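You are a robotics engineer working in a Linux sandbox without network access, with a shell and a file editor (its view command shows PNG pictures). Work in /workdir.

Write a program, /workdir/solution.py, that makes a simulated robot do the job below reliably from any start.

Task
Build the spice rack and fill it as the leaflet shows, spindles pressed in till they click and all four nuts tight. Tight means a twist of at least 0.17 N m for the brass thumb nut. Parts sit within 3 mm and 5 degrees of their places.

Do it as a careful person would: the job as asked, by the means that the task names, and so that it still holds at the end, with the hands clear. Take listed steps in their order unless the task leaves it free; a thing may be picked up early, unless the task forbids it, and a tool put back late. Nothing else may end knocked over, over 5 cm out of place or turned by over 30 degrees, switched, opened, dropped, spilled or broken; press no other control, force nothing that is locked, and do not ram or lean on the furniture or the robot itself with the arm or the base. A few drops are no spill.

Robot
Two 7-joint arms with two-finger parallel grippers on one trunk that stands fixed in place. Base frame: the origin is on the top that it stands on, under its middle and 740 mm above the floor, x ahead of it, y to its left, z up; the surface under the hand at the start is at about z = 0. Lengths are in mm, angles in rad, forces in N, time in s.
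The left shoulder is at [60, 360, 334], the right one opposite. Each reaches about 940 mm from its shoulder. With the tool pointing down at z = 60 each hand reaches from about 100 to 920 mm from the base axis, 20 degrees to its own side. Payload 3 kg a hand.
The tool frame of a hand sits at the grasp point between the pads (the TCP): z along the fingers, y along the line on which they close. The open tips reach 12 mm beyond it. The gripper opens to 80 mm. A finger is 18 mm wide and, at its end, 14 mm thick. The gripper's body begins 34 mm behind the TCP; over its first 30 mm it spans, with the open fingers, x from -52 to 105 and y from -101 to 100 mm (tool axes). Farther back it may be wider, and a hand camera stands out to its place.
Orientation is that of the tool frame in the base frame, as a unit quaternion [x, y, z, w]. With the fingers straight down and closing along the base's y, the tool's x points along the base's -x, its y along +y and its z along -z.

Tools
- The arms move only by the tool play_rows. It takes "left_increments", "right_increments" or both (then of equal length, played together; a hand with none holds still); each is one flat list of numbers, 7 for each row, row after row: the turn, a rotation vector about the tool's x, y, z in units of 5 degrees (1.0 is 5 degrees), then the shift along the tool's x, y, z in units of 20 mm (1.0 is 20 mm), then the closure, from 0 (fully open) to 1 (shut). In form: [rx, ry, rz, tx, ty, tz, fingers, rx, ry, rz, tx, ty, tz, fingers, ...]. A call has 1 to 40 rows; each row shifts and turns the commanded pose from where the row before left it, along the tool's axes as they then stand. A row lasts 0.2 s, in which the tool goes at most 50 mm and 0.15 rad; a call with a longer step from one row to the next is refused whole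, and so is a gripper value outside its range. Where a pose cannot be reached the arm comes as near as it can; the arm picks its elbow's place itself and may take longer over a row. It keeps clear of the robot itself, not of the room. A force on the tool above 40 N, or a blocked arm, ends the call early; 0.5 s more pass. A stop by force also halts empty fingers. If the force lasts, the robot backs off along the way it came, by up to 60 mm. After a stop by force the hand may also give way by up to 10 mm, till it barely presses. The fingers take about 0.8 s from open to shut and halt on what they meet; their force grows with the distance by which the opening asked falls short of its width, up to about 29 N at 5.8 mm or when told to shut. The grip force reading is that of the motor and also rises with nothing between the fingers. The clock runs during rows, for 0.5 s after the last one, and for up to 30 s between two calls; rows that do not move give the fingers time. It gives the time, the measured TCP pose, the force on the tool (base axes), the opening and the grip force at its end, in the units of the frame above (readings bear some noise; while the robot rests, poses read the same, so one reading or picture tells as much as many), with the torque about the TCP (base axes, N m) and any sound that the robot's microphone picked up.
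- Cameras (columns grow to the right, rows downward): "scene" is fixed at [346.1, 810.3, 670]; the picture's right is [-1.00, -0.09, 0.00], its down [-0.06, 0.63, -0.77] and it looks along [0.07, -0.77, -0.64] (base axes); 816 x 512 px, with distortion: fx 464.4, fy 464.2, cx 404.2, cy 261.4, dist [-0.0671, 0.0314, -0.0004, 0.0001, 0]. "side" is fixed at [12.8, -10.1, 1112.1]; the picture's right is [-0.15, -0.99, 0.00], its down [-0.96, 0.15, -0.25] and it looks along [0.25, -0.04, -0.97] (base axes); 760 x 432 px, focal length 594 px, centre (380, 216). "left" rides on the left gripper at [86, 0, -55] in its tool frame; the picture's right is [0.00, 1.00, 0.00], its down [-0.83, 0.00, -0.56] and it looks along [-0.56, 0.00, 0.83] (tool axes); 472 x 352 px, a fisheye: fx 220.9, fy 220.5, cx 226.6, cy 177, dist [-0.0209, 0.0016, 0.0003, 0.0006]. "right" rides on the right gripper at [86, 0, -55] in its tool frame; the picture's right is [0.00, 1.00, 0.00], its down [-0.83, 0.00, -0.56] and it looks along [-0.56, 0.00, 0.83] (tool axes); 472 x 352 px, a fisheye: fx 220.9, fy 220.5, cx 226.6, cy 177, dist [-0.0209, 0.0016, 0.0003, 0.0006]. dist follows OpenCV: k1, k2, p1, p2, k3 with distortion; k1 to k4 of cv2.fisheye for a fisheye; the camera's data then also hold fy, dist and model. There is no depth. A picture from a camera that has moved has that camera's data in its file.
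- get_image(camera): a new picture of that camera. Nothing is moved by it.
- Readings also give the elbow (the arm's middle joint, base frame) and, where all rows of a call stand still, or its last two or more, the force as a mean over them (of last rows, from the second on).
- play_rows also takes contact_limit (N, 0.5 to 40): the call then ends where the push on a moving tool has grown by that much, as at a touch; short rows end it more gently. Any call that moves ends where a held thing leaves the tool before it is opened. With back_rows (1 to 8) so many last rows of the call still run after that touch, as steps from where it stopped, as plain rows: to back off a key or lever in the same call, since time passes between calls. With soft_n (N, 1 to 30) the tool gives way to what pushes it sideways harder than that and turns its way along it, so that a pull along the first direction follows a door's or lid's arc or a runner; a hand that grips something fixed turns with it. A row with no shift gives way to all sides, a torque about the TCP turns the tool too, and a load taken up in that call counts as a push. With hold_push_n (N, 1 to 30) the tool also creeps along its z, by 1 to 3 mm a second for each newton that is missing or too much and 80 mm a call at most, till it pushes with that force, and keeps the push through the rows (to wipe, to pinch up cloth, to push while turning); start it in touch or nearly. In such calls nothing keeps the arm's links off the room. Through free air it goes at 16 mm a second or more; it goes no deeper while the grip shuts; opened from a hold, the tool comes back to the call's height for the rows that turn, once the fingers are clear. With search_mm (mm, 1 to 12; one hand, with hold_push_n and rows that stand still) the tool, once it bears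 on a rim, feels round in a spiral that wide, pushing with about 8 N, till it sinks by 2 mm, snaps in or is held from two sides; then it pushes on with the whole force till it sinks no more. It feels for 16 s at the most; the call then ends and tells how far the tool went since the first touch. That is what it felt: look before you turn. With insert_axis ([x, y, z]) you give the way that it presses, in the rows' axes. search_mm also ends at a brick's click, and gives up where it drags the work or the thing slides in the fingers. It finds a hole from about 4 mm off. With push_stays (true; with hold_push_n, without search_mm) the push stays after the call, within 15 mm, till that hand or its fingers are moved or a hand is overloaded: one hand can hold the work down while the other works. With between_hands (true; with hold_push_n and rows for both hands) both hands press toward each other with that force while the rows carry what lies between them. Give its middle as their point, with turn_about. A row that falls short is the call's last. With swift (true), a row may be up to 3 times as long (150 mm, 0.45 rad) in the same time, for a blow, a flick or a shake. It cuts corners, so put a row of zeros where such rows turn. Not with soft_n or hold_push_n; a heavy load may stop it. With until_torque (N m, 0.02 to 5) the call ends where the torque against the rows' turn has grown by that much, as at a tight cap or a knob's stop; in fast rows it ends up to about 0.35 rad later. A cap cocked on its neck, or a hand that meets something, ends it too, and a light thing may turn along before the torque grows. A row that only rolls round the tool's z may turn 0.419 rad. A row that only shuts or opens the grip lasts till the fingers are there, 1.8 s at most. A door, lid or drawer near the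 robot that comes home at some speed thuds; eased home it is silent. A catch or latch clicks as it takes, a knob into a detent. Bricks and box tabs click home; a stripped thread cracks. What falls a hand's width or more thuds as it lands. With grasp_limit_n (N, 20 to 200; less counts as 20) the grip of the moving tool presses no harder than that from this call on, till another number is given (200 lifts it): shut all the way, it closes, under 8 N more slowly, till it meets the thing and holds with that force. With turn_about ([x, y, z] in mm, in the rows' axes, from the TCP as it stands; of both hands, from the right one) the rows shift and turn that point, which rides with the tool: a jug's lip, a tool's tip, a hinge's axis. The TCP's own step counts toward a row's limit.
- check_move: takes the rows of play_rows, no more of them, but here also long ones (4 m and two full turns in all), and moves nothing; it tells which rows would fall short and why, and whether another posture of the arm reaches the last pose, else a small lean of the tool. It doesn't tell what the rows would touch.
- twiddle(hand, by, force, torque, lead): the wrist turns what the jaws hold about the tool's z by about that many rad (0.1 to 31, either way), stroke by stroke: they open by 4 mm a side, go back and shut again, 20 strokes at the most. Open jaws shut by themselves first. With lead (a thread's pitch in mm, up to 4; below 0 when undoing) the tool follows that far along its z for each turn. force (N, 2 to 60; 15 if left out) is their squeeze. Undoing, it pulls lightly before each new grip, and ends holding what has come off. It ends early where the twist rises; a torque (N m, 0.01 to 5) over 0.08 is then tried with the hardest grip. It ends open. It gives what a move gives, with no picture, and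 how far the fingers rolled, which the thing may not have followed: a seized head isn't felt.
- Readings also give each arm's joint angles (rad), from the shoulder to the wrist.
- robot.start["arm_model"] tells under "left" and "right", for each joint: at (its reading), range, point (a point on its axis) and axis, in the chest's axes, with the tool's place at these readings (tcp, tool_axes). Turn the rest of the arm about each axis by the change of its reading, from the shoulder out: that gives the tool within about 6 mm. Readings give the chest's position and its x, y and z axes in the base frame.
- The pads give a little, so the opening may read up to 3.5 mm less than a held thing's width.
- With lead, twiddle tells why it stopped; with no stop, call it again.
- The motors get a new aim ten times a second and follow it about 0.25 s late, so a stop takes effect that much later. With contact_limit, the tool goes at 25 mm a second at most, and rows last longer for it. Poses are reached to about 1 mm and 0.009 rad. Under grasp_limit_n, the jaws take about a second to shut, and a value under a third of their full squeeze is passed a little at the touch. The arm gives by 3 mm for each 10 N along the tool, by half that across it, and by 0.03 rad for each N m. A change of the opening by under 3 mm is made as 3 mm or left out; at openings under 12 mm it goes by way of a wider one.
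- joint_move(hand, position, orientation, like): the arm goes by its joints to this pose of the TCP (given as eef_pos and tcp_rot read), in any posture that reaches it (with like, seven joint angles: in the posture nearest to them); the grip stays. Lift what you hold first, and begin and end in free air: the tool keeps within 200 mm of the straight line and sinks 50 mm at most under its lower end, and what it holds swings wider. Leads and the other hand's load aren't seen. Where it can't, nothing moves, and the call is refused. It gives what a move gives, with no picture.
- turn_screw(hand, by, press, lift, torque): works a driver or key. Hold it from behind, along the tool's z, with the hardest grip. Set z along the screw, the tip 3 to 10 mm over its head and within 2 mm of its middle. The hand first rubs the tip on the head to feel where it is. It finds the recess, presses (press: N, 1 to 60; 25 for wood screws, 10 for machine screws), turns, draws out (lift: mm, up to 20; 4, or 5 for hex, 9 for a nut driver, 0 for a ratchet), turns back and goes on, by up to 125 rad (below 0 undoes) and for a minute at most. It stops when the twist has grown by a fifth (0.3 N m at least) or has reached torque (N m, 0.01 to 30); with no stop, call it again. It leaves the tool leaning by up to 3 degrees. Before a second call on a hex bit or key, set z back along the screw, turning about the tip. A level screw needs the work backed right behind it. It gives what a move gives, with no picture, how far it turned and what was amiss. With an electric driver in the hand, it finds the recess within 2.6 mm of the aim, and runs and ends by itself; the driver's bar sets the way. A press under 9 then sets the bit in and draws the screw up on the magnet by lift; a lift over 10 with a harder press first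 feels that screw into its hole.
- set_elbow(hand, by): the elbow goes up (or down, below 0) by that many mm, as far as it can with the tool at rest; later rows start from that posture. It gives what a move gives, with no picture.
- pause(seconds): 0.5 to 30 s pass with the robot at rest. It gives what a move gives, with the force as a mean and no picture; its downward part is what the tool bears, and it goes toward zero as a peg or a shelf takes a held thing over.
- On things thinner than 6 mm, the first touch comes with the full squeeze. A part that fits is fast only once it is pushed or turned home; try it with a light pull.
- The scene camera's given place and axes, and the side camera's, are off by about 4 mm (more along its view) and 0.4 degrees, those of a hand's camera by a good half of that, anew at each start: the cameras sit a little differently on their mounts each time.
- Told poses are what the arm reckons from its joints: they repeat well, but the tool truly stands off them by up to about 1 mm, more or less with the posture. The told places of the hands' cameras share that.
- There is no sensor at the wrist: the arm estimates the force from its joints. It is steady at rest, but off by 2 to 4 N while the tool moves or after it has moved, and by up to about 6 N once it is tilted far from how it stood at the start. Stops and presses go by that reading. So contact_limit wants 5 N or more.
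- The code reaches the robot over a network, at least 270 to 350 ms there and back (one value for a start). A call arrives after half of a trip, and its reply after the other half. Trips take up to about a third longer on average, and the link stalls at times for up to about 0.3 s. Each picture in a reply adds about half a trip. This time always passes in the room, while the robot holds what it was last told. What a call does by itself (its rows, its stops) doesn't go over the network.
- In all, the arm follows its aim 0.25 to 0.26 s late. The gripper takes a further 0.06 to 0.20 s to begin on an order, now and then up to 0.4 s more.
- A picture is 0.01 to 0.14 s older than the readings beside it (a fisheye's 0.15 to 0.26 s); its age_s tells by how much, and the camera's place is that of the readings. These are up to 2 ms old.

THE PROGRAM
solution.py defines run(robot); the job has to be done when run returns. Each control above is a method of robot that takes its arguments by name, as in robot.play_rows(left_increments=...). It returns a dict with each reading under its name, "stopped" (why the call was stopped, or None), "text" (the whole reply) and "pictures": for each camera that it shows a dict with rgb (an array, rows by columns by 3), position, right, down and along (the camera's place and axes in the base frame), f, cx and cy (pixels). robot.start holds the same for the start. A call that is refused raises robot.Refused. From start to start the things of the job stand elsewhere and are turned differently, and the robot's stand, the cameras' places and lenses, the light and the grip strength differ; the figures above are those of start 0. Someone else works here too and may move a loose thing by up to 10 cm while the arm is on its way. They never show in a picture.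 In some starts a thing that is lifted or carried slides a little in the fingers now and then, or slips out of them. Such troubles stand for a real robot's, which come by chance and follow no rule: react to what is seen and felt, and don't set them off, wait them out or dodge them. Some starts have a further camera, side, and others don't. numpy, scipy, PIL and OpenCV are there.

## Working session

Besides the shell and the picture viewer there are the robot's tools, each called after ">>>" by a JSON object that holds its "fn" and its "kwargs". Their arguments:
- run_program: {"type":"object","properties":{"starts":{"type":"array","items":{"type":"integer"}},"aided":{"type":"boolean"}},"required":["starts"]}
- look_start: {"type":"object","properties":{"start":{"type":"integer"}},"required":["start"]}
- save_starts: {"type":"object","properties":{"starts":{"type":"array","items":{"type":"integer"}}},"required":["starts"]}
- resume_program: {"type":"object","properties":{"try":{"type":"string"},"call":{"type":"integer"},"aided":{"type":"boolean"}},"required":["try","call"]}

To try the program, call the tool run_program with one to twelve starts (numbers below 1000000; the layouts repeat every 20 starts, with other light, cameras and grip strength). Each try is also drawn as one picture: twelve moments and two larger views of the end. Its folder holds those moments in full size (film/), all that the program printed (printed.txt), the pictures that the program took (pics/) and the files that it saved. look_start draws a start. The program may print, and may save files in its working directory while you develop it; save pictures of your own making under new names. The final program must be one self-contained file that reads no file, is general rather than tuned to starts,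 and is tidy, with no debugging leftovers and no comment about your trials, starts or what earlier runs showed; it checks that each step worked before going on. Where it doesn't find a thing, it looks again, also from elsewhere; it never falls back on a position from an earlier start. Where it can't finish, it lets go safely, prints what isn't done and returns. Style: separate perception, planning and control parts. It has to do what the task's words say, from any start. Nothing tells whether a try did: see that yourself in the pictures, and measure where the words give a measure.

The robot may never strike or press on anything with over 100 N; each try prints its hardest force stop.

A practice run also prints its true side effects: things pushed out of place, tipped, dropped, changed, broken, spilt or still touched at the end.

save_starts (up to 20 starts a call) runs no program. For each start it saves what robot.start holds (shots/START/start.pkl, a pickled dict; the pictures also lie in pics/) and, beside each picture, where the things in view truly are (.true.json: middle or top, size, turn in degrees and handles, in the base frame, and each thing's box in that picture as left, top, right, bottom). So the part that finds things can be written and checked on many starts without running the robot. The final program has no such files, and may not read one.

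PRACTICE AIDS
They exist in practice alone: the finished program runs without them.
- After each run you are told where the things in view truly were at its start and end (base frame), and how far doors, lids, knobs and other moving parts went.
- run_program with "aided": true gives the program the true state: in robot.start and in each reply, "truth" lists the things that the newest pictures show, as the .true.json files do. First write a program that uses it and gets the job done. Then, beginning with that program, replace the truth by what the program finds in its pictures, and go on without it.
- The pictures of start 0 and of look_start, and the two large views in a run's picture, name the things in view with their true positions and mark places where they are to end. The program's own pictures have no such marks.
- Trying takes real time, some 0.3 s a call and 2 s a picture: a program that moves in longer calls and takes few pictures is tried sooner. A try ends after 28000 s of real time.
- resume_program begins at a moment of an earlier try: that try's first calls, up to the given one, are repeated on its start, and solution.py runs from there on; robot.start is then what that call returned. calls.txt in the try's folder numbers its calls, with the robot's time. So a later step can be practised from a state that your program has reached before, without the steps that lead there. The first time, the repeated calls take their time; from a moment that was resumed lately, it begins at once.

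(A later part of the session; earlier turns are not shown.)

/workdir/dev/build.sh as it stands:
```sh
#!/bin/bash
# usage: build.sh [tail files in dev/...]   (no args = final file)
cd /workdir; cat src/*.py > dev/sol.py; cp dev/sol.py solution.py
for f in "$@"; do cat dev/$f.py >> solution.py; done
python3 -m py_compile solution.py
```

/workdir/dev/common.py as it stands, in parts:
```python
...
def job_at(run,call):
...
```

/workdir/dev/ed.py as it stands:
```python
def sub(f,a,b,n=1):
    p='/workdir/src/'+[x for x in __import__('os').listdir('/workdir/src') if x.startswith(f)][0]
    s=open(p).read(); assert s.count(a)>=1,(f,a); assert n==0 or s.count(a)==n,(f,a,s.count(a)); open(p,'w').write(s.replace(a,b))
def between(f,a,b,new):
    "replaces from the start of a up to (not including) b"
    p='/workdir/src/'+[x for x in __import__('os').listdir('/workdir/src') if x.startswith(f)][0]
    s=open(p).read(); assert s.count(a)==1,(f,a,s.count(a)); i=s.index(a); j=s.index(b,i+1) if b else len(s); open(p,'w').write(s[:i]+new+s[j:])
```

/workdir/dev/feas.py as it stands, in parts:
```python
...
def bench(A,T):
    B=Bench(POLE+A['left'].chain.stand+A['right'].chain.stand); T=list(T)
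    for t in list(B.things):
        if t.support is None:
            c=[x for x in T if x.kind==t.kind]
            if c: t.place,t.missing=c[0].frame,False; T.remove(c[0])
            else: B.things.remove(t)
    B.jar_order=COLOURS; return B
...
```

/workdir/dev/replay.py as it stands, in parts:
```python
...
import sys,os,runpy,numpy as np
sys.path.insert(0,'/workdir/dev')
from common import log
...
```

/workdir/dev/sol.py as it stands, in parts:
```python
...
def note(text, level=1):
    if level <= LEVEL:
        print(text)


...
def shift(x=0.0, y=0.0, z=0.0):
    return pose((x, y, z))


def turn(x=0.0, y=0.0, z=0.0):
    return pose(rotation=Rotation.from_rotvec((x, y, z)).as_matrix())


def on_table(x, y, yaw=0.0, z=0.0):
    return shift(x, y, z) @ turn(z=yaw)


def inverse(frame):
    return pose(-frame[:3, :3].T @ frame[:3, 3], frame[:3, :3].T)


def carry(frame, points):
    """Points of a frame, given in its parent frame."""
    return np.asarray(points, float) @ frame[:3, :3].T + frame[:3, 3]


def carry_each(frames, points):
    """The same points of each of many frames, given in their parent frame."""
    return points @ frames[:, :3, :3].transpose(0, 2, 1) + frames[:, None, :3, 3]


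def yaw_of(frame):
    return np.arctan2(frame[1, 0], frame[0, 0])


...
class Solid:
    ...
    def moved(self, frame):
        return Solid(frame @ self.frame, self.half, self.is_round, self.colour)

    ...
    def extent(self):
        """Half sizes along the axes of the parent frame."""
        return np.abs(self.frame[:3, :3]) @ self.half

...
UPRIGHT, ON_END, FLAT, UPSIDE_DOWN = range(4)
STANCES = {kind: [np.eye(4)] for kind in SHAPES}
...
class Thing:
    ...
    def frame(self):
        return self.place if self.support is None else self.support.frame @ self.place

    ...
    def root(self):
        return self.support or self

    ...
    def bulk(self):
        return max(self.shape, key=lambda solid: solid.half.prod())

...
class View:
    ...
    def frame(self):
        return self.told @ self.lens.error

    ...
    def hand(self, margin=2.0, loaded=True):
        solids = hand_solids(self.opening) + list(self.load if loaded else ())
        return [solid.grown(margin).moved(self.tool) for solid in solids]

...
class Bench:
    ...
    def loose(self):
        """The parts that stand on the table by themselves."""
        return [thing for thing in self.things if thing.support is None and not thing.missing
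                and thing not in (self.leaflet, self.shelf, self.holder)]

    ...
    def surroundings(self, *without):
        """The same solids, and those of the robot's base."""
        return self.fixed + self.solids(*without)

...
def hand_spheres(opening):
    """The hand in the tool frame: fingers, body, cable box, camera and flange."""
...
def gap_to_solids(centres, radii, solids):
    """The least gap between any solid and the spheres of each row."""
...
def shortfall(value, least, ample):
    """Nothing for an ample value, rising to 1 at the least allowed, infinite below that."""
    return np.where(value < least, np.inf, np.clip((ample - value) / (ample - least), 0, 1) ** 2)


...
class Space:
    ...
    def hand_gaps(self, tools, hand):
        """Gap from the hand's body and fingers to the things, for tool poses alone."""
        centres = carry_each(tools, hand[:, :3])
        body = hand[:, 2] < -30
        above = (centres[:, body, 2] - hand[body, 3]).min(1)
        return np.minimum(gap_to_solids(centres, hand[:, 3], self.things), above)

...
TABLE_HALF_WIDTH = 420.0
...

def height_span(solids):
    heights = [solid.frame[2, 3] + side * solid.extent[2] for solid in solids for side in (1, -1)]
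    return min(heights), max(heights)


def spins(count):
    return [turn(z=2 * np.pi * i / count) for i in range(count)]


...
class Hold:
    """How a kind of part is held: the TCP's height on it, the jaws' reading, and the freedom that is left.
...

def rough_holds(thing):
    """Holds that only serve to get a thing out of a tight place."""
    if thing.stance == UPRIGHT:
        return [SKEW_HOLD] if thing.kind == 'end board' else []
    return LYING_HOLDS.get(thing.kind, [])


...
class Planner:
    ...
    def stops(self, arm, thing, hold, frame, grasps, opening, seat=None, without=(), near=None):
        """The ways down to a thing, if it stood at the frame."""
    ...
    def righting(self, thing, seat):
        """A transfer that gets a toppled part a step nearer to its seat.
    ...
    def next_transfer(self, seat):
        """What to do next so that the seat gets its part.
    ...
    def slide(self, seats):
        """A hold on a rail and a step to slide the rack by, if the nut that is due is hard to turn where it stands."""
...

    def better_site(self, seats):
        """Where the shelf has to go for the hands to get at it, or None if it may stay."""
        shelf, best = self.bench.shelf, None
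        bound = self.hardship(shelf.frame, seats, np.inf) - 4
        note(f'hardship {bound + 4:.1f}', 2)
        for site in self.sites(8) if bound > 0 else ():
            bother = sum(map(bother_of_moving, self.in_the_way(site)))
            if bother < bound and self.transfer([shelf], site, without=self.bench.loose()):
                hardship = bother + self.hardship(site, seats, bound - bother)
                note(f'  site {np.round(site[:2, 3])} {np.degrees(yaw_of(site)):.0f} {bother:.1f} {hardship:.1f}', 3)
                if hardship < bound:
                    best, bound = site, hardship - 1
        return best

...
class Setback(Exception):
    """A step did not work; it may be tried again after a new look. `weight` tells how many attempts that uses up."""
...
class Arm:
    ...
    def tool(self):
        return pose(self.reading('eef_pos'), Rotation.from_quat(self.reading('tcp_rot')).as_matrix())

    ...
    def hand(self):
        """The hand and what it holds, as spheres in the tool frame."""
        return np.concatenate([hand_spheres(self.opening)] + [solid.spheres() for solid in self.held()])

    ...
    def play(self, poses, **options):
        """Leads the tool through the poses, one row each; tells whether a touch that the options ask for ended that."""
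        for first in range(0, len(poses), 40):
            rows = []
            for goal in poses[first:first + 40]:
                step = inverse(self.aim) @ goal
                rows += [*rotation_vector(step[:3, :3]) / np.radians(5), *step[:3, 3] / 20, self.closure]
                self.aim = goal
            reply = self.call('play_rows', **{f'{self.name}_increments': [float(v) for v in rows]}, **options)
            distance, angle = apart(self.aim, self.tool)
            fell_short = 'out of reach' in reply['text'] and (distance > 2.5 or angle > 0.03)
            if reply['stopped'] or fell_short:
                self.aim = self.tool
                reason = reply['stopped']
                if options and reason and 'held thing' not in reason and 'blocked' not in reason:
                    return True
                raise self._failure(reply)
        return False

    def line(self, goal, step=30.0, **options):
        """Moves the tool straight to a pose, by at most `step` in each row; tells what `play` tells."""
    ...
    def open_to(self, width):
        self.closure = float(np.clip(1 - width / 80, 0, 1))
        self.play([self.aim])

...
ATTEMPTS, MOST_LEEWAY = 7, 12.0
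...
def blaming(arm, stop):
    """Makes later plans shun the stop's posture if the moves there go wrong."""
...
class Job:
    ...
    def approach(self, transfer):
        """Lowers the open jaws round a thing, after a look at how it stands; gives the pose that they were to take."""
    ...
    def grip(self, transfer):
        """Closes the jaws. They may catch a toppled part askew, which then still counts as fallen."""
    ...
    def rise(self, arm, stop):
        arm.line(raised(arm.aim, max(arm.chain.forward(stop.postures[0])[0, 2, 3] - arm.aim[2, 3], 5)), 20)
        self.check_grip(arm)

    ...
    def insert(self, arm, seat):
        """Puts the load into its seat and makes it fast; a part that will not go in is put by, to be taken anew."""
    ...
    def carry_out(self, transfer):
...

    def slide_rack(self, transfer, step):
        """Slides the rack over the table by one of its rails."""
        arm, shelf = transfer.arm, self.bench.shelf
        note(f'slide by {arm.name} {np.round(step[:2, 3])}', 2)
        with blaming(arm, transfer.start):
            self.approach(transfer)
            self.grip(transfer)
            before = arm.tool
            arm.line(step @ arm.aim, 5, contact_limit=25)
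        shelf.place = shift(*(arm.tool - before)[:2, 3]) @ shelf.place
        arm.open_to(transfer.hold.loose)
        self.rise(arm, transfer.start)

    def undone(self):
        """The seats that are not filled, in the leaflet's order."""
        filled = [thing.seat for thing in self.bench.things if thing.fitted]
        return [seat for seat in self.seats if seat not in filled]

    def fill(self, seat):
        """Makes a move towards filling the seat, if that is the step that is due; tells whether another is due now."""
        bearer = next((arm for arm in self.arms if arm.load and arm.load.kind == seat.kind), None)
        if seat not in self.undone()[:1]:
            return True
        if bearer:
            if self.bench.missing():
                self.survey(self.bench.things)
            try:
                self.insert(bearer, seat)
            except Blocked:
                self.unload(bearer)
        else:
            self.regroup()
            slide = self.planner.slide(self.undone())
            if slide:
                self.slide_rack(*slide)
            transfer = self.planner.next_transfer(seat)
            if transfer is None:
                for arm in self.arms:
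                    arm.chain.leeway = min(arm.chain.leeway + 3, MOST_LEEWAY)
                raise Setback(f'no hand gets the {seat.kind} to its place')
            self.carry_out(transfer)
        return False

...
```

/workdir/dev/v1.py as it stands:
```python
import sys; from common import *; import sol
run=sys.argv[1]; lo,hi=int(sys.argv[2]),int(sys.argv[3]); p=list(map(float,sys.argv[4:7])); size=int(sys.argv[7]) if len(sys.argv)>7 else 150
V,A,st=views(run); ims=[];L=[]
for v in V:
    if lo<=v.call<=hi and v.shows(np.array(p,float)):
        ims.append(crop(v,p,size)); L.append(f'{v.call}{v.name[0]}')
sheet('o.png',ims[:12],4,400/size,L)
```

```bash
cd /workdir; cat > /tmp/e1.py <<'E'
import sys; sys.path.insert(0,'/workdir/dev')
from ed import *
sub('f_','''def rough_holds(thing):''','''def pushers(thing, heading):
    """Ways to set the fingertips down behind a thing so as to push it along a heading, at its middle or beside that."""
    way = on_table(*(thing.frame @ thing.bulk.frame)[:2, 3], heading)
    back, width, _ = thing.bulk.moved(inverse(way) @ thing.frame).extent
    return [Hold(15, 0, spins(1), {-back - 16: 0, -back - 28: 0.3}, 0.9, yaws=np.arange(4) * np.pi / 2, spare=5,
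                 stance=inverse(way @ shift(y=side * width)) @ thing.frame) for side in (0, 0.6, -0.6)]


def rough_holds(thing):''')
sub('f_','''    def better_site(self, seats):''','''    def _ways_out(self, thing):
        """For each heading on which a thing can be pushed to a roomier place, the steps there; the best way first."""
        spheres, ways = thing.bulk.moved(thing.frame).spheres(), []
        for heading in yaw_of(self.bench.shelf.frame) + np.arange(24) * np.pi / 12:
            steps = np.array([shift(*length * turn(z=heading)[:2, 0]) for length in range(0, 200, 15)])
            centres, radii = carry_each(steps, spheres[:, :3]), spheres[:, 3]
            gaps = gap_to_solids(centres, radii, self.bench.surroundings(thing))
            rooms = np.minimum(gaps, gap_to_solids(centres, radii + 90, self.bench.fixed))
            over_edge = np.maximum(np.abs(centres[..., 1]) - TABLE_HALF_WIDTH, 100 - centres[..., 0]).max(1)
            costs = 3 * shortfall(rooms, rooms[0] + 15, rooms[0] + 90) + np.arange(len(steps)) / 10
            costs[(np.minimum.accumulate(gaps) < min(gaps[0], 0) - 2) | (over_edge > max(over_edge[0], -20))] = np.inf
            if rooms[0] < 50 and np.isfinite(costs.min()):
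                ways.append((costs.min(), heading, steps[:costs.argmin() + 1]))
        return [(heading, steps) for _, heading, steps in sorted(ways, key=lambda way: way[0])]

    def shove(self, kind):
        """A place for the fingertips behind a loose part that no grasp gets at, and a step to push it into the open."""
        for thing in [thing for thing in self.bench.loose() if thing.kind == kind]:
            space = self.space(self.arms[0], thing, alone=True)
            for heading, steps in self._ways_out(thing):
                for hold in pushers(thing, heading):
                    for step in steps:
                        gaps = space.hand_gaps(step @ thing.frame @ hold.grasps, hand_spheres(hold.wide))
                        hold.costs[gaps < 1.4] = np.inf
                    transfer = self.transfer([thing], steps[-1] @ thing.frame, hold=hold)
                    if transfer:
                        return transfer, steps[-1]
        return None

    def better_site(self, seats):''')
between('h_','    def slide_rack(self, transfer, step):','    def undone(self):','''    def slide(self, transfer, step):
        """Slides the rack over the table by one of its rails, or pushes a loose part along with the fingertips."""
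        arm, thing = transfer.arm, transfer.thing
        note(f'slide {thing.kind} by {arm.name} {np.round(step[:2, 3])} cost {transfer.cost:.1f}', 2)
        with blaming(arm, transfer.start):
            self.approach(transfer)
            if thing.support:
                self.grip(transfer)
            before = arm.tool
            arm.line(step @ arm.aim, 5, contact_limit=25)
        thing.root.place = shift(*(arm.tool - before)[:2, 3]) @ thing.root.place
        thing.fallen = len(STANCES[thing.kind]) > 1
        arm.open_to(transfer.hold.loose)
        self.rise(arm, transfer.start)

    def get_at(self, kind):
        """Pushes a part that no hand gets at into the open, or else lets the plans pass nearer to the robot itself."""
        shove = self.planner.shove(kind)
        if shove:
            return self.slide(*shove)
        for arm in self.arms:
            arm.chain.leeway = min(arm.chain.leeway + 3, MOST_LEEWAY)
        raise Setback(f'no hand gets the {kind} to its place')

''')
between('h_','''            if slide:
                self.slide_rack''','''        return False

    def do_step''','''            if slide:
                self.slide(*slide)
            transfer = self.planner.next_transfer(seat)
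            if transfer:
                self.carry_out(transfer)
            else:
                self.get_at(seat.kind)
''')
E
python3 /tmp/e1.py; dev/build.sh; cd dev; cat > d2.py <<'E'
import sys,time; from common import *; import sol
from sol import *
for a in sys.argv[1:]:
    run,call=a.split('@'); J=job_at(run,int(call)); B=J.bench; P=J.planner
    t=[t for t in B.things if t.stance!=UPRIGHT][0]
    for i in range(3):
        t0=time.time(); s=P.shove(t.kind)
        if not s: print(a,'none',time.time()-t0); break
        T,step=s; tool=T.start.frame@T.approach
        print(a,T.arm.name,round(T.cost,1),np.round(step[:2,3]),np.round(tool[:3,3]),'z',np.round(tool[:3,2],2),'y',np.round(tool[:3,1],2),round(time.time()-t0,1))
        t.place=step@t.place
        seat=[s for s in J.seats if s.kind==t.kind][-1]
        n=P.righting(t,seat); print('   then',n and (n.arm.name,round(n.cost,1)))
        if n: break
E
OMP_NUM_THREADS=1 python3 d2.py 046_start180@199 046_start203@443
```

```text
046_start180@199 none 4.757936477661133
046_start203@443 left 3.0 [  13. -134.] [242. -28.  16.] z [ 0.35  0.03 -0.94] y [ 0.09 -1.    0.  ] 0.8
   then ('left', np.float64(5.8))
```

```bash
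cd /workdir/dev; cat > d3.py <<'E'
import sys,time; from common import *; import sol
from sol import *
J=job_at('046_start180',199); B=J.bench; P=J.planner
t=[t for t in B.things if t.stance!=UPRIGHT][0]
print([ (np.round(s.frame[:3,3]),s.half) for s in J.arms[1].chain.stand])
space=P.space(J.arms[0],t,alone=True)
for lee in (0,12):
  for a in J.arms: a.chain.leeway=lee
  for heading,steps in P._ways_out(t):
    out=[]
    for hold in pushers(t,heading):
        for step in steps:
            hold.costs[space.hand_gaps(step@t.frame@hold.grasps,hand_spheres(5))<1.4]=np.inf
        ok=np.isfinite(hold.costs); r=[int(ok.sum())]
        if ok.any():
          for arm in J.arms:
            r.append(round(float(min(s.cost for s in P.stops(arm,t,hold,t.frame,hold.grasps[ok],5))),1))
        out.append(r)
    print(lee,int(np.degrees(heading)),len(steps),out)
E
OMP_NUM_THREADS=1 python3 d3.py
```

```text
[(array([  60., -360.,   70.]), array([72., 72., 70.])), (array([  60., -360.,  237.]), array([58. , 58. , 97.1])), (array([ -17., -360.,   55.]), array([77., 80., 55.])), (array([   5., -360.,   18.]), array([75. , 95. , 17.5]))]
0 66 6 [[0], [0], [0]]
0 51 7 [[0], [0], [0]]
0 81 7 [[0], [0], [0]]
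0 96 8 [[0], [0], [0]]
0 36 8 [[0], [0], [0]]
0 111 13 [[0], [0], [0]]
0 -8 13 [[0], [0], [0]]
0 21 11 [[0], [0], [0]]
0 6 11 [[0], [0], [0]]
12 66 6 [[0], [0], [0]]
12 51 7 [[0], [0], [0]]
12 81 7 [[0], [0], [0]]
12 96 8 [[0], [0], [0]]
12 36 8 [[0], [0], [0]]
12 111 13 [[0], [0], [0]]
12 -8 13 [[0], [0], [0]]
12 21 11 [[0], [0], [0]]
12 6 11 [[0], [0], [0]]
```

```bash
cd /workdir/dev; cat > d3.py <<'E'
import sys,time; from common import *; import sol
from sol import *
J=job_at('046_start180',199); B=J.bench; P=J.planner
t=[t for t in B.things if t.stance!=UPRIGHT][0]
space=P.space(J.arms[0],t,alone=True)
print(t.bulk.half, t.bulk.frame, t.frame@t.bulk.frame)
for heading,steps in P._ways_out(t):
    for hold in pushers(t,heading):
        g=np.array([space.hand_gaps(step@t.frame@hold.grasps,hand_spheres(5)) for step in steps])
        print(int(np.degrees(heading)),np.round((t.frame@hold.grasps[0])[:3,3]),np.round(np.minimum.accumulate(g).max(1)))
E
OMP_NUM_THREADS=1 python3 d3.py
```

```text
[ 6.5  6.5 25. ] [[ 1.  0.  0.  0.]
 [ 0.  1.  0.  0.]
 [ 0.  0.  1. 35.]
 [ 0.  0.  0.  1.]] [[ 6.94838759e-17  9.49776997e-01  3.12927558e-01  2.20658003e+02]
 [-2.10892858e-16  3.12927558e-01 -9.49776997e-01 -3.23254400e+02]
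 [-1.00000000e+00  0.00000000e+00  2.22044605e-16  6.50000000e+00]
 [ 0.00000000e+00  0.00000000e+00  0.00000000e+00  1.00000000e+00]]
66 [ 205. -359.   16.] [ -5. -12. -12. -12. -12. -12.]
66 [ 193. -354.   16.] [ 4. -5. -5. -7. -7. -7.]
66 [ 217. -364.   16.] [-12. -12. -12. -12. -12. -12.]
51 [ 199. -351.   16.] [  0.  -8. -10. -10. -10. -10. -10.]
51 [ 187. -342.   16.] [ 9. -1. -1. -1. -1. -1. -1.]
51 [ 210. -360.   16.] [ -6. -12. -12. -12. -12. -12. -12.]
81 [ 215. -364.   16.] [-11. -12. -12. -12. -12. -12. -12.]
81 [ 205. -363.   16.] [ -5.  -9. -10. -12. -12. -12. -12.]
81 [ 225. -366.   16.] [-12. -12. -12. -12. -12. -12. -12.]
96 [ 226. -365.   16.] [-12. -12. -12. -12. -12. -12. -12. -12.]
96 [ 219. -366.   16.] [-12. -12. -12. -12. -12. -12. -12. -12.]
96 [ 232. -364.   16.] [-12. -12. -12. -12. -12. -12. -12. -12.]
36 [ 197. -341.   16.] [ 3. -7. -9. -9. -9. -9. -9. -9.]
36 [ 187. -329.   16.] [10.  3.  2.  2.  2.  2.  2.  0.]
36 [ 206. -354.   16.] [ -3. -12. -12. -12. -12. -12. -12. -12.]
111 [ 236. -362.   16.] [-12. -12. -12. -12. -12. -12. -12. -12. -12. -12. -12. -12. -12.]
111 [ 231. -363.   16.] [-12. -12. -12. -12. -12. -12. -12. -12. -12. -12. -12. -12. -12.]
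111 [ 240. -360.   16.] [-12. -12. -12. -12. -12. -12. -12. -12. -12. -12. -12. -12. -12.]
-8 [ 188. -319.   16.] [ 17.   3.  -2.  -5. -10. -12. -12. -12. -12. -12. -12. -12. -12.]
-8 [ 190. -304.   16.] [ 24.  17.  12.   6.   1.  -5.  -8. -12. -12. -12. -12. -12. -12.]
-8 [ 186. -334.   16.] [ 18.   5.  -6. -12. -12. -12. -12. -12. -12. -12. -12. -12. -12.]
21 [ 198. -332.   16.] [ 3. -5. -5. -5. -5. -5. -5. -5. -7. -7. -8.]
21 [ 193. -318.   16.] [9. 8. 8. 8. 8. 8. 8. 8. 4. 1. 1.]
21 [ 204. -346.   16.] [  0. -10. -12. -12. -12. -12. -12. -12. -12. -12. -12.]
6 [ 193. -326.   16.] [  8.  -3.  -4.  -5.  -6.  -8.  -9. -10. -11. -12. -12.]
6 [ 192. -311.   16.] [15. 13. 11.  9.  7.  5.  4.  2. -5. -7. -9.]
6 [ 195. -342.   16.] [  9.  -5. -12. -12. -12. -12. -12. -12. -12. -12. -12.]
```

```bash
cd /workdir; cat > /tmp/e2.py <<'E'
import sys; sys.path.insert(0,'/workdir/dev')
from ed import *
between('f_','    def _ways_out(self, thing):','    def shove(self, kind):','''    def _ways_out(self, thing):
        """The headings and the steps by which a thing in a tight place can be pushed to a roomier one, the best first."""
        spheres, ways = thing.bulk.moved(thing.frame).spheres(), []
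        for heading in yaw_of(self.bench.shelf.frame) + np.arange(24) * np.pi / 12:
            steps = np.array([shift(*length * turn(z=heading)[:2, 0]) for length in range(0, 200, 20)])
            centres, radii = carry_each(steps, spheres[:, :3]), spheres[:, 3]
            gaps = gap_to_solids(centres, radii, self.bench.surroundings(thing))
            rooms = np.minimum(gaps, gap_to_solids(centres, radii + 90, self.bench.fixed))
            over_edge = np.maximum(np.abs(centres[..., 1]) - TABLE_HALF_WIDTH, 100 - centres[..., 0]).max(1)
            costs = 3 * shortfall(rooms, rooms[0] + 12, rooms[0] + 90) + np.arange(len(steps)) / 8
            costs[(np.minimum.accumulate(gaps) < min(gaps[0], 0) - 2) | (over_edge > max(over_edge[0], -20))] = np.inf
            ways += [(costs[i], heading, steps[:i + 1]) for i in np.flatnonzero(np.isfinite(costs)) if rooms[0] < 50]
        return [(heading, steps) for _, heading, steps in sorted(ways, key=lambda way: way[0])]

''')
E
python3 /tmp/e2.py; dev/build.sh; cd dev; OMP_NUM_THREADS=1 python3 d2.py 046_start180@199 046_start203@443
```

```text
046_start180@199 none 20.5066180229187
046_start203@443 left 3.0 [  13. -139.] [242. -28.  16.] z [ 0.35  0.03 -0.94] y [ 0.09 -1.    0.  ] 0.8
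   then ('left', np.float64(6.3))
```

```bash
cd /workdir/dev; cat > d3.py <<'E'
import sys,time; from common import *; import sol
from sol import *
J=job_at('046_start180',199); B=J.bench; P=J.planner
t=[t for t in B.things if t.stance!=UPRIGHT][0]
space=P.space(J.arms[0],t,alone=True)
for lee in (0,12):
  for a in J.arms: a.chain.leeway=lee
  for heading,steps in P._ways_out(t):
    for k,hold in enumerate(pushers(t,heading)):
        for step in steps:
            hold.costs[space.hand_gaps(step@t.frame@hold.grasps,hand_spheres(5))<1.4]=np.inf
        ok=np.isfinite(hold.costs); r=[int(ok.sum())]
        if ok.any():
          for arm in J.arms:
            a=np.array([s.cost for s in P.stops(arm,t,hold,t.frame,hold.grasps[ok],5)]);b=np.array([s.cost for s in P.stops(arm,t,hold,steps[-1]@t.frame,hold.grasps[ok],5)])
            r.append(np.round([a.min(),b.min(),(a+b).min()],1))
          sp=P.space(J.arms[0],alone=True); g=sp.hand_gaps(t.frame@hold.grasps[ok],hand_spheres(5))
          print(lee,int(np.degrees(heading)),len(steps),k,r,(g>1.4).sum())
E
OMP_NUM_THREADS=1 python3 d3.py
```

```text
0 36 6 1 [3, array([inf, 3.5, inf]), array([inf, 8.5, inf])] 3
0 36 5 1 [22, array([inf, 2.3, inf]), array([inf, 8.1, inf])] 22
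0 36 4 1 [23, array([inf, inf, inf]), array([inf, inf, inf])] 23
0 21 8 1 [5, array([inf, 0.8, inf]), array([inf, 6.8, inf])] 5
12 36 6 1 [3, array([inf, 2.9, inf]), array([inf, 7.4, inf])] 3
12 36 5 1 [22, array([inf, 1.8, inf]), array([inf, 6.9, inf])] 22
12 36 4 1 [23, array([inf, inf, inf]), array([inf, 8.3, inf])] 23
12 21 8 1 [5, array([inf, 0.8, inf]), array([inf, 6.8, inf])] 5
```

```bash
cd /workdir/dev; cat > d4.py <<'E'
import sys,time; from common import *; import sol
from sol import *
J=job_at('046_start180',199); B=J.bench; P=J.planner
t=[t for t in B.things if t.stance!=UPRIGHT][0]
space=P.space(J.arms[0],t,alone=True)
for a in J.arms: a.chain.leeway=12
for heading,steps in P._ways_out(t):
    if (int(np.degrees(heading)),len(steps)) not in ((36,5),(21,8)): continue
    hold=pushers(t,heading)[1]; hand=hand_spheres(5)
    G=np.array([space.hand_gaps(step@t.frame@hold.grasps,hand) for step in steps])
    for i,g in enumerate(hold.grasps):
        tool=t.frame@g
        if G[0,i]<1.4: continue
        c=carry(tool,hand[:,:3])[None]; c2=c+(0,0,40)
        st=J.arms[1].chain.stand
        gs=gap_to_solids(c,hand[:,3],st)[0]
        if gs>18: print(int(np.degrees(heading)),np.round(tool[:3,3]),'x',np.round(tool[:3,0],1),'z',np.round(tool[:3,2],1),'stand',round(gs),'col',round(gap_to_solids(c2,hand[:,3],space.column)[0]),np.round(G[:,i]))
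E
OMP_NUM_THREADS=1 python3 d4.py
```

```text
36 [ 178. -336.   16.] x [ 0.7  0.5 -0.5] z [-0.4 -0.3 -0.9] stand 22 col 39 [  2.  -5.   1.   2. -17.]
21 [ 182. -322.   16.] x [ 0.8  0.3 -0.5] z [-0.4 -0.2 -0.9] stand 29 col 47 [ 2.  1.  2.  2.  1. -0. -2. -3.]
21 [ 182. -322.   16.] x [ 0.9  0.3 -0.4] z [-0.3 -0.1 -0.9] stand 22 col 40 [ 5.  1.  4.  5.  2.  3. -3. -0.]
```

```bash
cd /workdir; cat > /tmp/e3.py <<'E'
import sys; sys.path.insert(0,'/workdir/dev')
from ed import *
between('f_','    def _ways_out(self, thing):','    def shove(self, kind):','''    def _ways_out(self, thing):
        """The headings and steps by which a thing in a tight place can be pushed to a roomier one, the best first."""
        spheres, ways = thing.bulk.moved(thing.frame).spheres(), []
        for heading in yaw_of(self.bench.shelf.frame) + np.arange(24) * np.pi / 12:
            steps = np.array([shift(*length * turn(z=heading)[:2, 0]) for length in range(0, 200, 20)])
            centres, radii = carry_each(steps, spheres[:, :3]), spheres[:, 3]
            gaps = gap_to_solids(centres, radii, self.bench.surroundings(thing))
            rooms = np.minimum(gaps, 60) + np.minimum(gap_to_solids(centres, radii + 90, self.bench.fixed), 60)
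            over_edge = np.maximum(np.abs(centres[..., 1]) - TABLE_HALF_WIDTH, 100 - centres[..., 0]).max(1)
            free = (np.minimum.accumulate(gaps) > min(gaps[0], 0) - 2) & (over_edge <= max(over_edge[0], -20))
            ways += [(5 * i - rooms[i], heading, steps[:i + 1]) for i in np.flatnonzero(free & (rooms > rooms[0] + 20))]
        return [(heading, steps) for _, heading, steps in sorted(ways, key=lambda way: way[0])]

''')
between('f_','def pushers(thing, heading):','def rough_holds','''def pushers(thing, heading):
    """Ways to set the fingertips down behind a thing so as to push it along a heading, at its middle or beside that."""
    way = on_table(*(thing.frame @ thing.bulk.frame)[:2, 3], heading)
    solids = [solid.moved(inverse(way)) for solid in thing.solids()]
    (back, _), width = span(solids, 0), np.ptp(span(solids, 1))
    return [Hold(15, 0, spins(1), {back - 16: 0, back - 28: 0.3}, 0.9, yaws=np.arange(4) * np.pi / 2, spare=5,
                 stance=inverse(way @ shift(y=side * width)) @ thing.frame) for side in (0, 0.3, -0.3)]


''')
between('f_','def height_span(solids):','def spins','''def span(solids, axis):
    """From where to where some solids reach along an axis."""
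    ends = [solid.frame[axis, 3] + side * solid.extent[axis] for solid in solids for side in (1, -1)]
    return min(ends), max(ends)


''')
sub('f_','height_span(solids)','span(solids, 2)')
E
python3 /tmp/e3.py; grep -n "span" src/*.py | cut -c1-150; dev/build.sh; cd dev; OMP_NUM_THREADS=1 python3 d2.py 046_start180@199 046_start203@443
```

```text
src/a_geometry.py:138:    spans = np.array([(-s / 2, s / 2) if np.isscalar(s) else s for s in (x, y, z)], float)
src/a_geometry.py:139:    return Solid(pose(spans.mean(1)), (spans[:, 1] - spans[:, 0]) / 2, False, colour)
src/c2_search.py:20:        self.grid = np.stack(np.meshgrid(*(np.arange(*span, CELL) for span in area)), -1)
src/c2_search.py:72:        spans = [s.frame[2, 3] + (s.half[0] * np.array([0.2, 0.6]) if s.is_round and not is_upright(s.frame)
src/c2_search.py:74:        maps = [self.footprints(solid.colour, *span) for solid, span in zip(solids, spans)]
src/c2_search.py:75:        ground = self.footprints(solids[0].colour, 2, np.max(spans))
src/c2_search.py:179:    spans = np.maximum(solid.half[:2] * (0.7 if solid.is_round else 1) - 4, 0)
src/c2_search.py:180:    grid = np.meshgrid(*(np.linspace(-span, span, int(span / 6) + 2) for span in spans), solid.half[2] - 3)
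src/d_kinematics.py:130:        spans = bends.apply(self.shoulder - p[3]) + p[3] - wrist
src/d_kinematics.py:131:        self.triangle = (np.linalg.norm(spans, axis=1), angle_about(a[3], unit(spans), a[4]),
src/d_kinematics.py:132:                         angle_about(a[3], unit(spans), bends.apply(a[2])))
src/d_kinematics.py:141:        span = self.shoulder - flange - self.wrist_out * out
src/d_kinematics.py:143:        length = np.linalg.norm(span, axis=-1, keepdims=True)
src/d_kinematics.py:145:        span = unit(span)
src/d_kinematics.py:146:        across = np.cross(sixth, span)
src/d_kinematics.py:152:            fourth = unit(np.cross(span, fifth)) * np.sign(np.sin(fore))
src/d_kinematics.py:153:            third = np.cos(upper) * span + np.sin(upper) * np.cross(fourth, span)
src/f_grasps.py:22:def span(solids, axis):
src/f_grasps.py:115:    (back, _), width = span(solids, 0), np.ptp(span(solids, 1))
src/f_grasps.py:214:        bottom, top = span(solids, 2)
046_start180@199 left 5.7 [56. 22.] [ 191. -313.   16.] z [-0.33 -0.13 -0.94] y [ 0.37 -0.93  0.  ] 17.1
   then ('left', np.float64(4.3))
046_start203@443 left 2.7 [  11. -119.] [242. -28.  16.] z [ 0.35  0.03 -0.94] y [ 0.09 -1.    0.  ] 3.5
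   then ('left', np.float64(5.8))
```

```bash
cd /workdir; sed -i 's/def span(solids, axis)/def bounds(solids, axis)/; s/span(solids, /bounds(solids, /g' src/f_grasps.py; grep -n "bounds" src/*.py | cut -c1-140; for r in 046_start180 046_start203; do echo $r; grep -c REFUSED runs/$r/notes.txt; grep -n "411\.\|410\.\|139[0-3]\." runs/$r/calls.txt | tail -5; done; dev/build.sh devlog resume; echo "_resume('046_start203', 443, 1)" >> solution.py
```

```text
src/f_grasps.py:22:def bounds(solids, axis):
src/f_grasps.py:115:    (back, _), width = bounds(solids, 0), np.ptp(bounds(solids, 1))
src/f_grasps.py:214:        bottom, top = bounds(solids, 2)
046_start180
8
190:190 410.8 s joint_move
191:191 411.1 s get_image
046_start203
0
441:441 1390.0 s get_image
442:442 1392.5 s joint_move
443:443 1392.8 s get_image
```

>>> {"fn": "resume_program", "kwargs": {"try": "046_start203", "call": 443}}

```text
start 203: the program ran to its end; ended at 1746 s after 133 calls; force stops 0; side effects: none; picture: runs/047_start203/film.png
truly, at the start (base frame, mm): rack shelf board middle [365.0, -299.0, 45.0], turned 172.0 degrees; end board middle [428.0, -149.0, 25.0], turned 153.0 degrees; end board middle [216.0, -172.0, 25.0], turned 70.0 degrees; bored rail middle [282.0, 204.0, 5.0], turned 1.0 degrees; grooved rail middle [335.0, 351.0, 5.0], turned 36.0 degrees; back board middle [257.0, -522.0, 46.0], turned -12.0 degrees; paprika jar middle [234.0, -676.0, 46.0], turned -51.0 degrees; turmeric jar middle [415.0, 47.0, 46.0], turned -130.0 degrees; oregano jar middle [511.0, -554.0, 46.0], turned 21.0 degrees; pepper jar middle [60.0, -222.0, 46.0], turned -139.0 degrees; gallery spindle middle [218.0, -465.0, 40.0], turned -102.0 degrees; gallery spindle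 middle [267.0, -475.0, 40.0], turned -102.0 degrees; gallery spindle middle [316.0, -485.0, 40.0], turned -102.0 degrees; brass thumb nut middle [445.0, -51.0, 9.0], turned 140.0 degrees; brass thumb nut middle [332.0, -39.0, 9.0], turned 120.0 degrees; brass thumb nut middle [179.0, 35.0, 9.0], turned -169.0 degrees
truly, at the end (base frame, mm): rack shelf board middle [301.0, 28.0, 45.0], turned 93.0 degrees; end board middle [307.0, -98.0, 43.0], turned 93.0 degrees; end board middle [295.0, 155.0, 43.0], turned -87.0 degrees; bored rail middle [339.0, 30.0, 73.0], turned 93.0 degrees; grooved rail middle [263.0, 26.0, 73.0], turned -87.0 degrees; back board middle [263.0, 27.0, 42.0], turned -87.0 degrees; paprika jar middle [234.0, -676.0, 46.0], turned -51.0 degrees; turmeric jar middle [415.0, 47.0, 46.0], turned -130.0 degrees; oregano jar middle [511.0, -554.0, 46.0], turned 21.0 degrees; pepper jar middle [60.0, -222.0, 46.0], turned -139.0 degrees; gallery spindle middle [337.0, 86.0, 42.0], turned 47.0 degrees; gallery spindle middle [339.0, 30.0, 42.0], turned 46.0 degrees; gallery spindle middle [342.0, -26.0, 42.0], turned -44.0 degrees; brass thumb nut middle [345.0, -97.0, 86.0], turned 43.0 degrees; brass thumb nut middle [252.0, 130.0, 87.0], turned 57.0 degrees; brass thumb nut middle [333.0, 157.0, 86.0], turned -95.0 degrees
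Stopped early: the jaws did not close on the nut.
Not done: nut, red jar, yellow jar, green jar, black jar
calls 133 sim 1746 real 255 cpu 112
```

```bash
cd /workdir; cat runs/047_start203/notes.txt | cut -c1-170 | head -70
```

```text
[0 0s] slide nut by left [  11. -119.] cost 2.7
[8 1439s]   spot nut 0 0.73 0.76 [253. -68.]
[8 1439s]   spot nut 0 0.56 0.72 [253. -68.]
[8 1439s]   spot nut 1 0.79 0.71 [258. -63.]
[8 1439s]   spot nut 1 0.47 0.67 [259. -65.]
[8 1439s]   spot nut 2 0.79 0.97 [243. -67.]
[8 1439s]   spot nut 2 0.74 0.97 [242. -67.]
[8 1439s]   spot nut 3 0.74 0.69 [252. -66.]
[8 1439s]   spot nut 3 0.58 0.76 [252. -66.]
[8 1439s]   areas [(0, 179, 379), (0, 179, 376), (1, -165, 365), (1, -175, 368), (2, -174, 381), (2, -173, 381), (3, 89, 373), (3, 179, 374), (2, 179, 364)]
[8 1439s]   hole -0.08
[13 1456s] nut by left cost 4.3 stance 2 tilt 0.4>0.4 x 5 to [ 426. -194.]
[21 1471s]   spot nut 0 0.99 0.63 [ 261. -173.]
[21 1471s]   spot nut 1 0.99 0.66 [ 268. -172.]
[21 1471s]   spot nut 2 0.99 0.59 [ 260. -165.]
[21 1471s]   spot nut 3 1.00 0.59 [ 261. -173.]
[21 1471s]   areas [(0, -173, 792), (1, -168, 813), (2, 96, 766), (3, 96, 780), (2, -173, -290)]
[21 1471s]   hole -0.05
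[21 1471s] SETBACK the way down is not as planned
[21 1471s] nut by left cost 8.2 stance 1 tilt 0.5>1.1 x -6
[27 1512s]   spot nut 1 0.99 0.69 [ 268. -172.]
[27 1512s]   spot nut 1 0.88 0.70 [ 268. -172.]
[27 1512s]   hole -0.04
[30 1521s]   grip 19.9 miss [ 0.9 -0.5  0.1]
[38 1534s]   load z 0.3 pitch -0.0 0.05>0.54 n39
[38 1534s]   spot shelf 0 0.56 0.06 [388. 163.]
[38 1534s]   spot shelf 0 0.54 0.03 [407. 189.]
[38 1534s]   spot shelf 0 0.50 0.03 [407. 213.]
[38 1534s]   spot shelf 0 0.28 0.59 [300.  24.]
[41 1542s]   down [-0.5 -0.3 15.3]
[42 1543s]   pressed [-0.5 -0.2 15.3]
[43 1553s]     play_rows: the left tool went since the first touch: [-0.3, -3.7, -11.3] | stopped in row 2 (left hand): it sank and bears again, or is held from two sides
[43 1553s]   felt [-4.2 -1.4  3.9]
[45 1555s] nut by right cost 0.1 stance 0 tilt 0.0>0.0 x 0
[57 1581s]   spot shelf 0 0.79 0.79 [300.  29.]
[57 1581s]   spot shelf 0 0.64 0.35 [301.  19.]
[57 1581s]   spot shelf 0 0.77 0.79 [300.  29.]
[59 1590s] SETBACK the fingers met something above the nut
[59 1590s] nut by right cost 0.1 stance 0 tilt 0.0>0.0 x 0
[64 1602s]   spot shelf 0 0.67 0.79 [302.  28.]
[64 1602s]   spot shelf 0 0.56 0.34 [302.  17.]
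[64 1602s]   spot shelf 0 0.55 0.17 [319.  27.]
[64 1602s]   spot shelf 0 0.65 0.80 [302.  28.]
[67 1612s]   grip 5.0
[67 1612s] SETBACK the jaws did not close on the nut
[69 1614s] nut by right cost 0.8 stance 0 tilt 0.0>0.0 x 0
[75 1623s]   spot shelf 0 0.78 0.56 [302.  29.]
[75 1623s]   spot shelf 0 0.66 0.23 [302.   9.]
[75 1623s]   spot shelf 0 0.78 0.56 [302.  29.]
[77 1630s] SETBACK the fingers met something above the nut
[77 1630s] nut by right cost 0.8 stance 0 tilt 0.0>0.0 x 0
[82 1638s]   spot shelf 0 0.73 0.58 [302.  28.]
[82 1638s]   spot shelf 0 0.65 0.32 [303.  12.]
[82 1638s]   spot shelf 0 0.71 0.59 [302.  28.]
[85 1646s]   grip 4.9
[85 1646s] SETBACK the jaws did not close on the nut
[87 1649s] nut by right cost 1.4 stance 0 tilt 0.0>0.0 x 0
[97 1669s]   spot shelf 0 0.88 0.82 [300.  29.]
[97 1669s]   spot shelf 0 0.74 0.32 [301.  13.]
[97 1669s]   spot shelf 0 0.87 0.82 [300.  29.]
[99 1676s] SETBACK the fingers met something above the nut
[99 1676s] nut by right cost 1.4 stance 0 tilt 0.0>0.0 x 0
[104 1687s]   spot shelf 0 0.87 0.78 [302.  29.]
[104 1687s]   spot shelf 0 0.86 0.77 [302.  29.]
[107 1694s]   grip 5.0
[107 1694s] SETBACK the jaws did not close on the nut
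[109 1697s] nut by right cost 1.7 stance 0 tilt 0.0>0.0 x 0
[118 1716s]   spot shelf 0 0.78 0.58 [302.  29.]
[118 1716s]   spot shelf 0 0.66 0.22 [301.   9.]
[118 1716s]   spot shelf 0 0.77 0.58 [302.  29.]
```

```bash
cd /workdir/dev; OMP_NUM_THREADS=1 python3 v1.py 047_start203 14 28 260 -172 10 70; cp o.png o1.png; OMP_NUM_THREADS=1 python3 v1.py 047_start203 30 66 254 145 90 110; cp o.png o2.png
```

```text
Traceback (most recent call last):
  File "/workdir/dev/v1.py", line 3, in <module>
    V,A,st=views(run); ims=[];L=[]
           ~~~~~^^^^^
  File "/workdir/dev/common.py", line 71, in views
    A={h:sol.Arm(R,h,rd) for h in('left','right')}; V=[]; A['left'].other=A['right']; A['right'].other=A['left']
         ~~~~~~~^^^^^^^^
  File "/workdir/dev/sol.py", line 2022, in __init__
    self.lens = Lens(robot.start['pictures'][name], self.tool)
                     ~~~~~~~~~~~~~~~~~~~~~~~^^^^^^
KeyError: 'left'
Traceback (most recent call last):
  File "/workdir/dev/v1.py", line 3, in <module>
    V,A,st=views(run); ims=[];L=[]
           ~~~~~^^^^^
  File "/workdir/dev/common.py", line 71, in views
    A={h:sol.Arm(R,h,rd) for h in('left','right')}; V=[]; A['left'].other=A['right']; A['right'].other=A['left']
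         ~~~~~~~^^^^^^^^
  File "/workdir/dev/sol.py", line 2022, in __init__
    self.lens = Lens(robot.start['pictures'][name], self.tool)
                     ~~~~~~~~~~~~~~~~~~~~~~~^^^^^^
KeyError: 'left'
```

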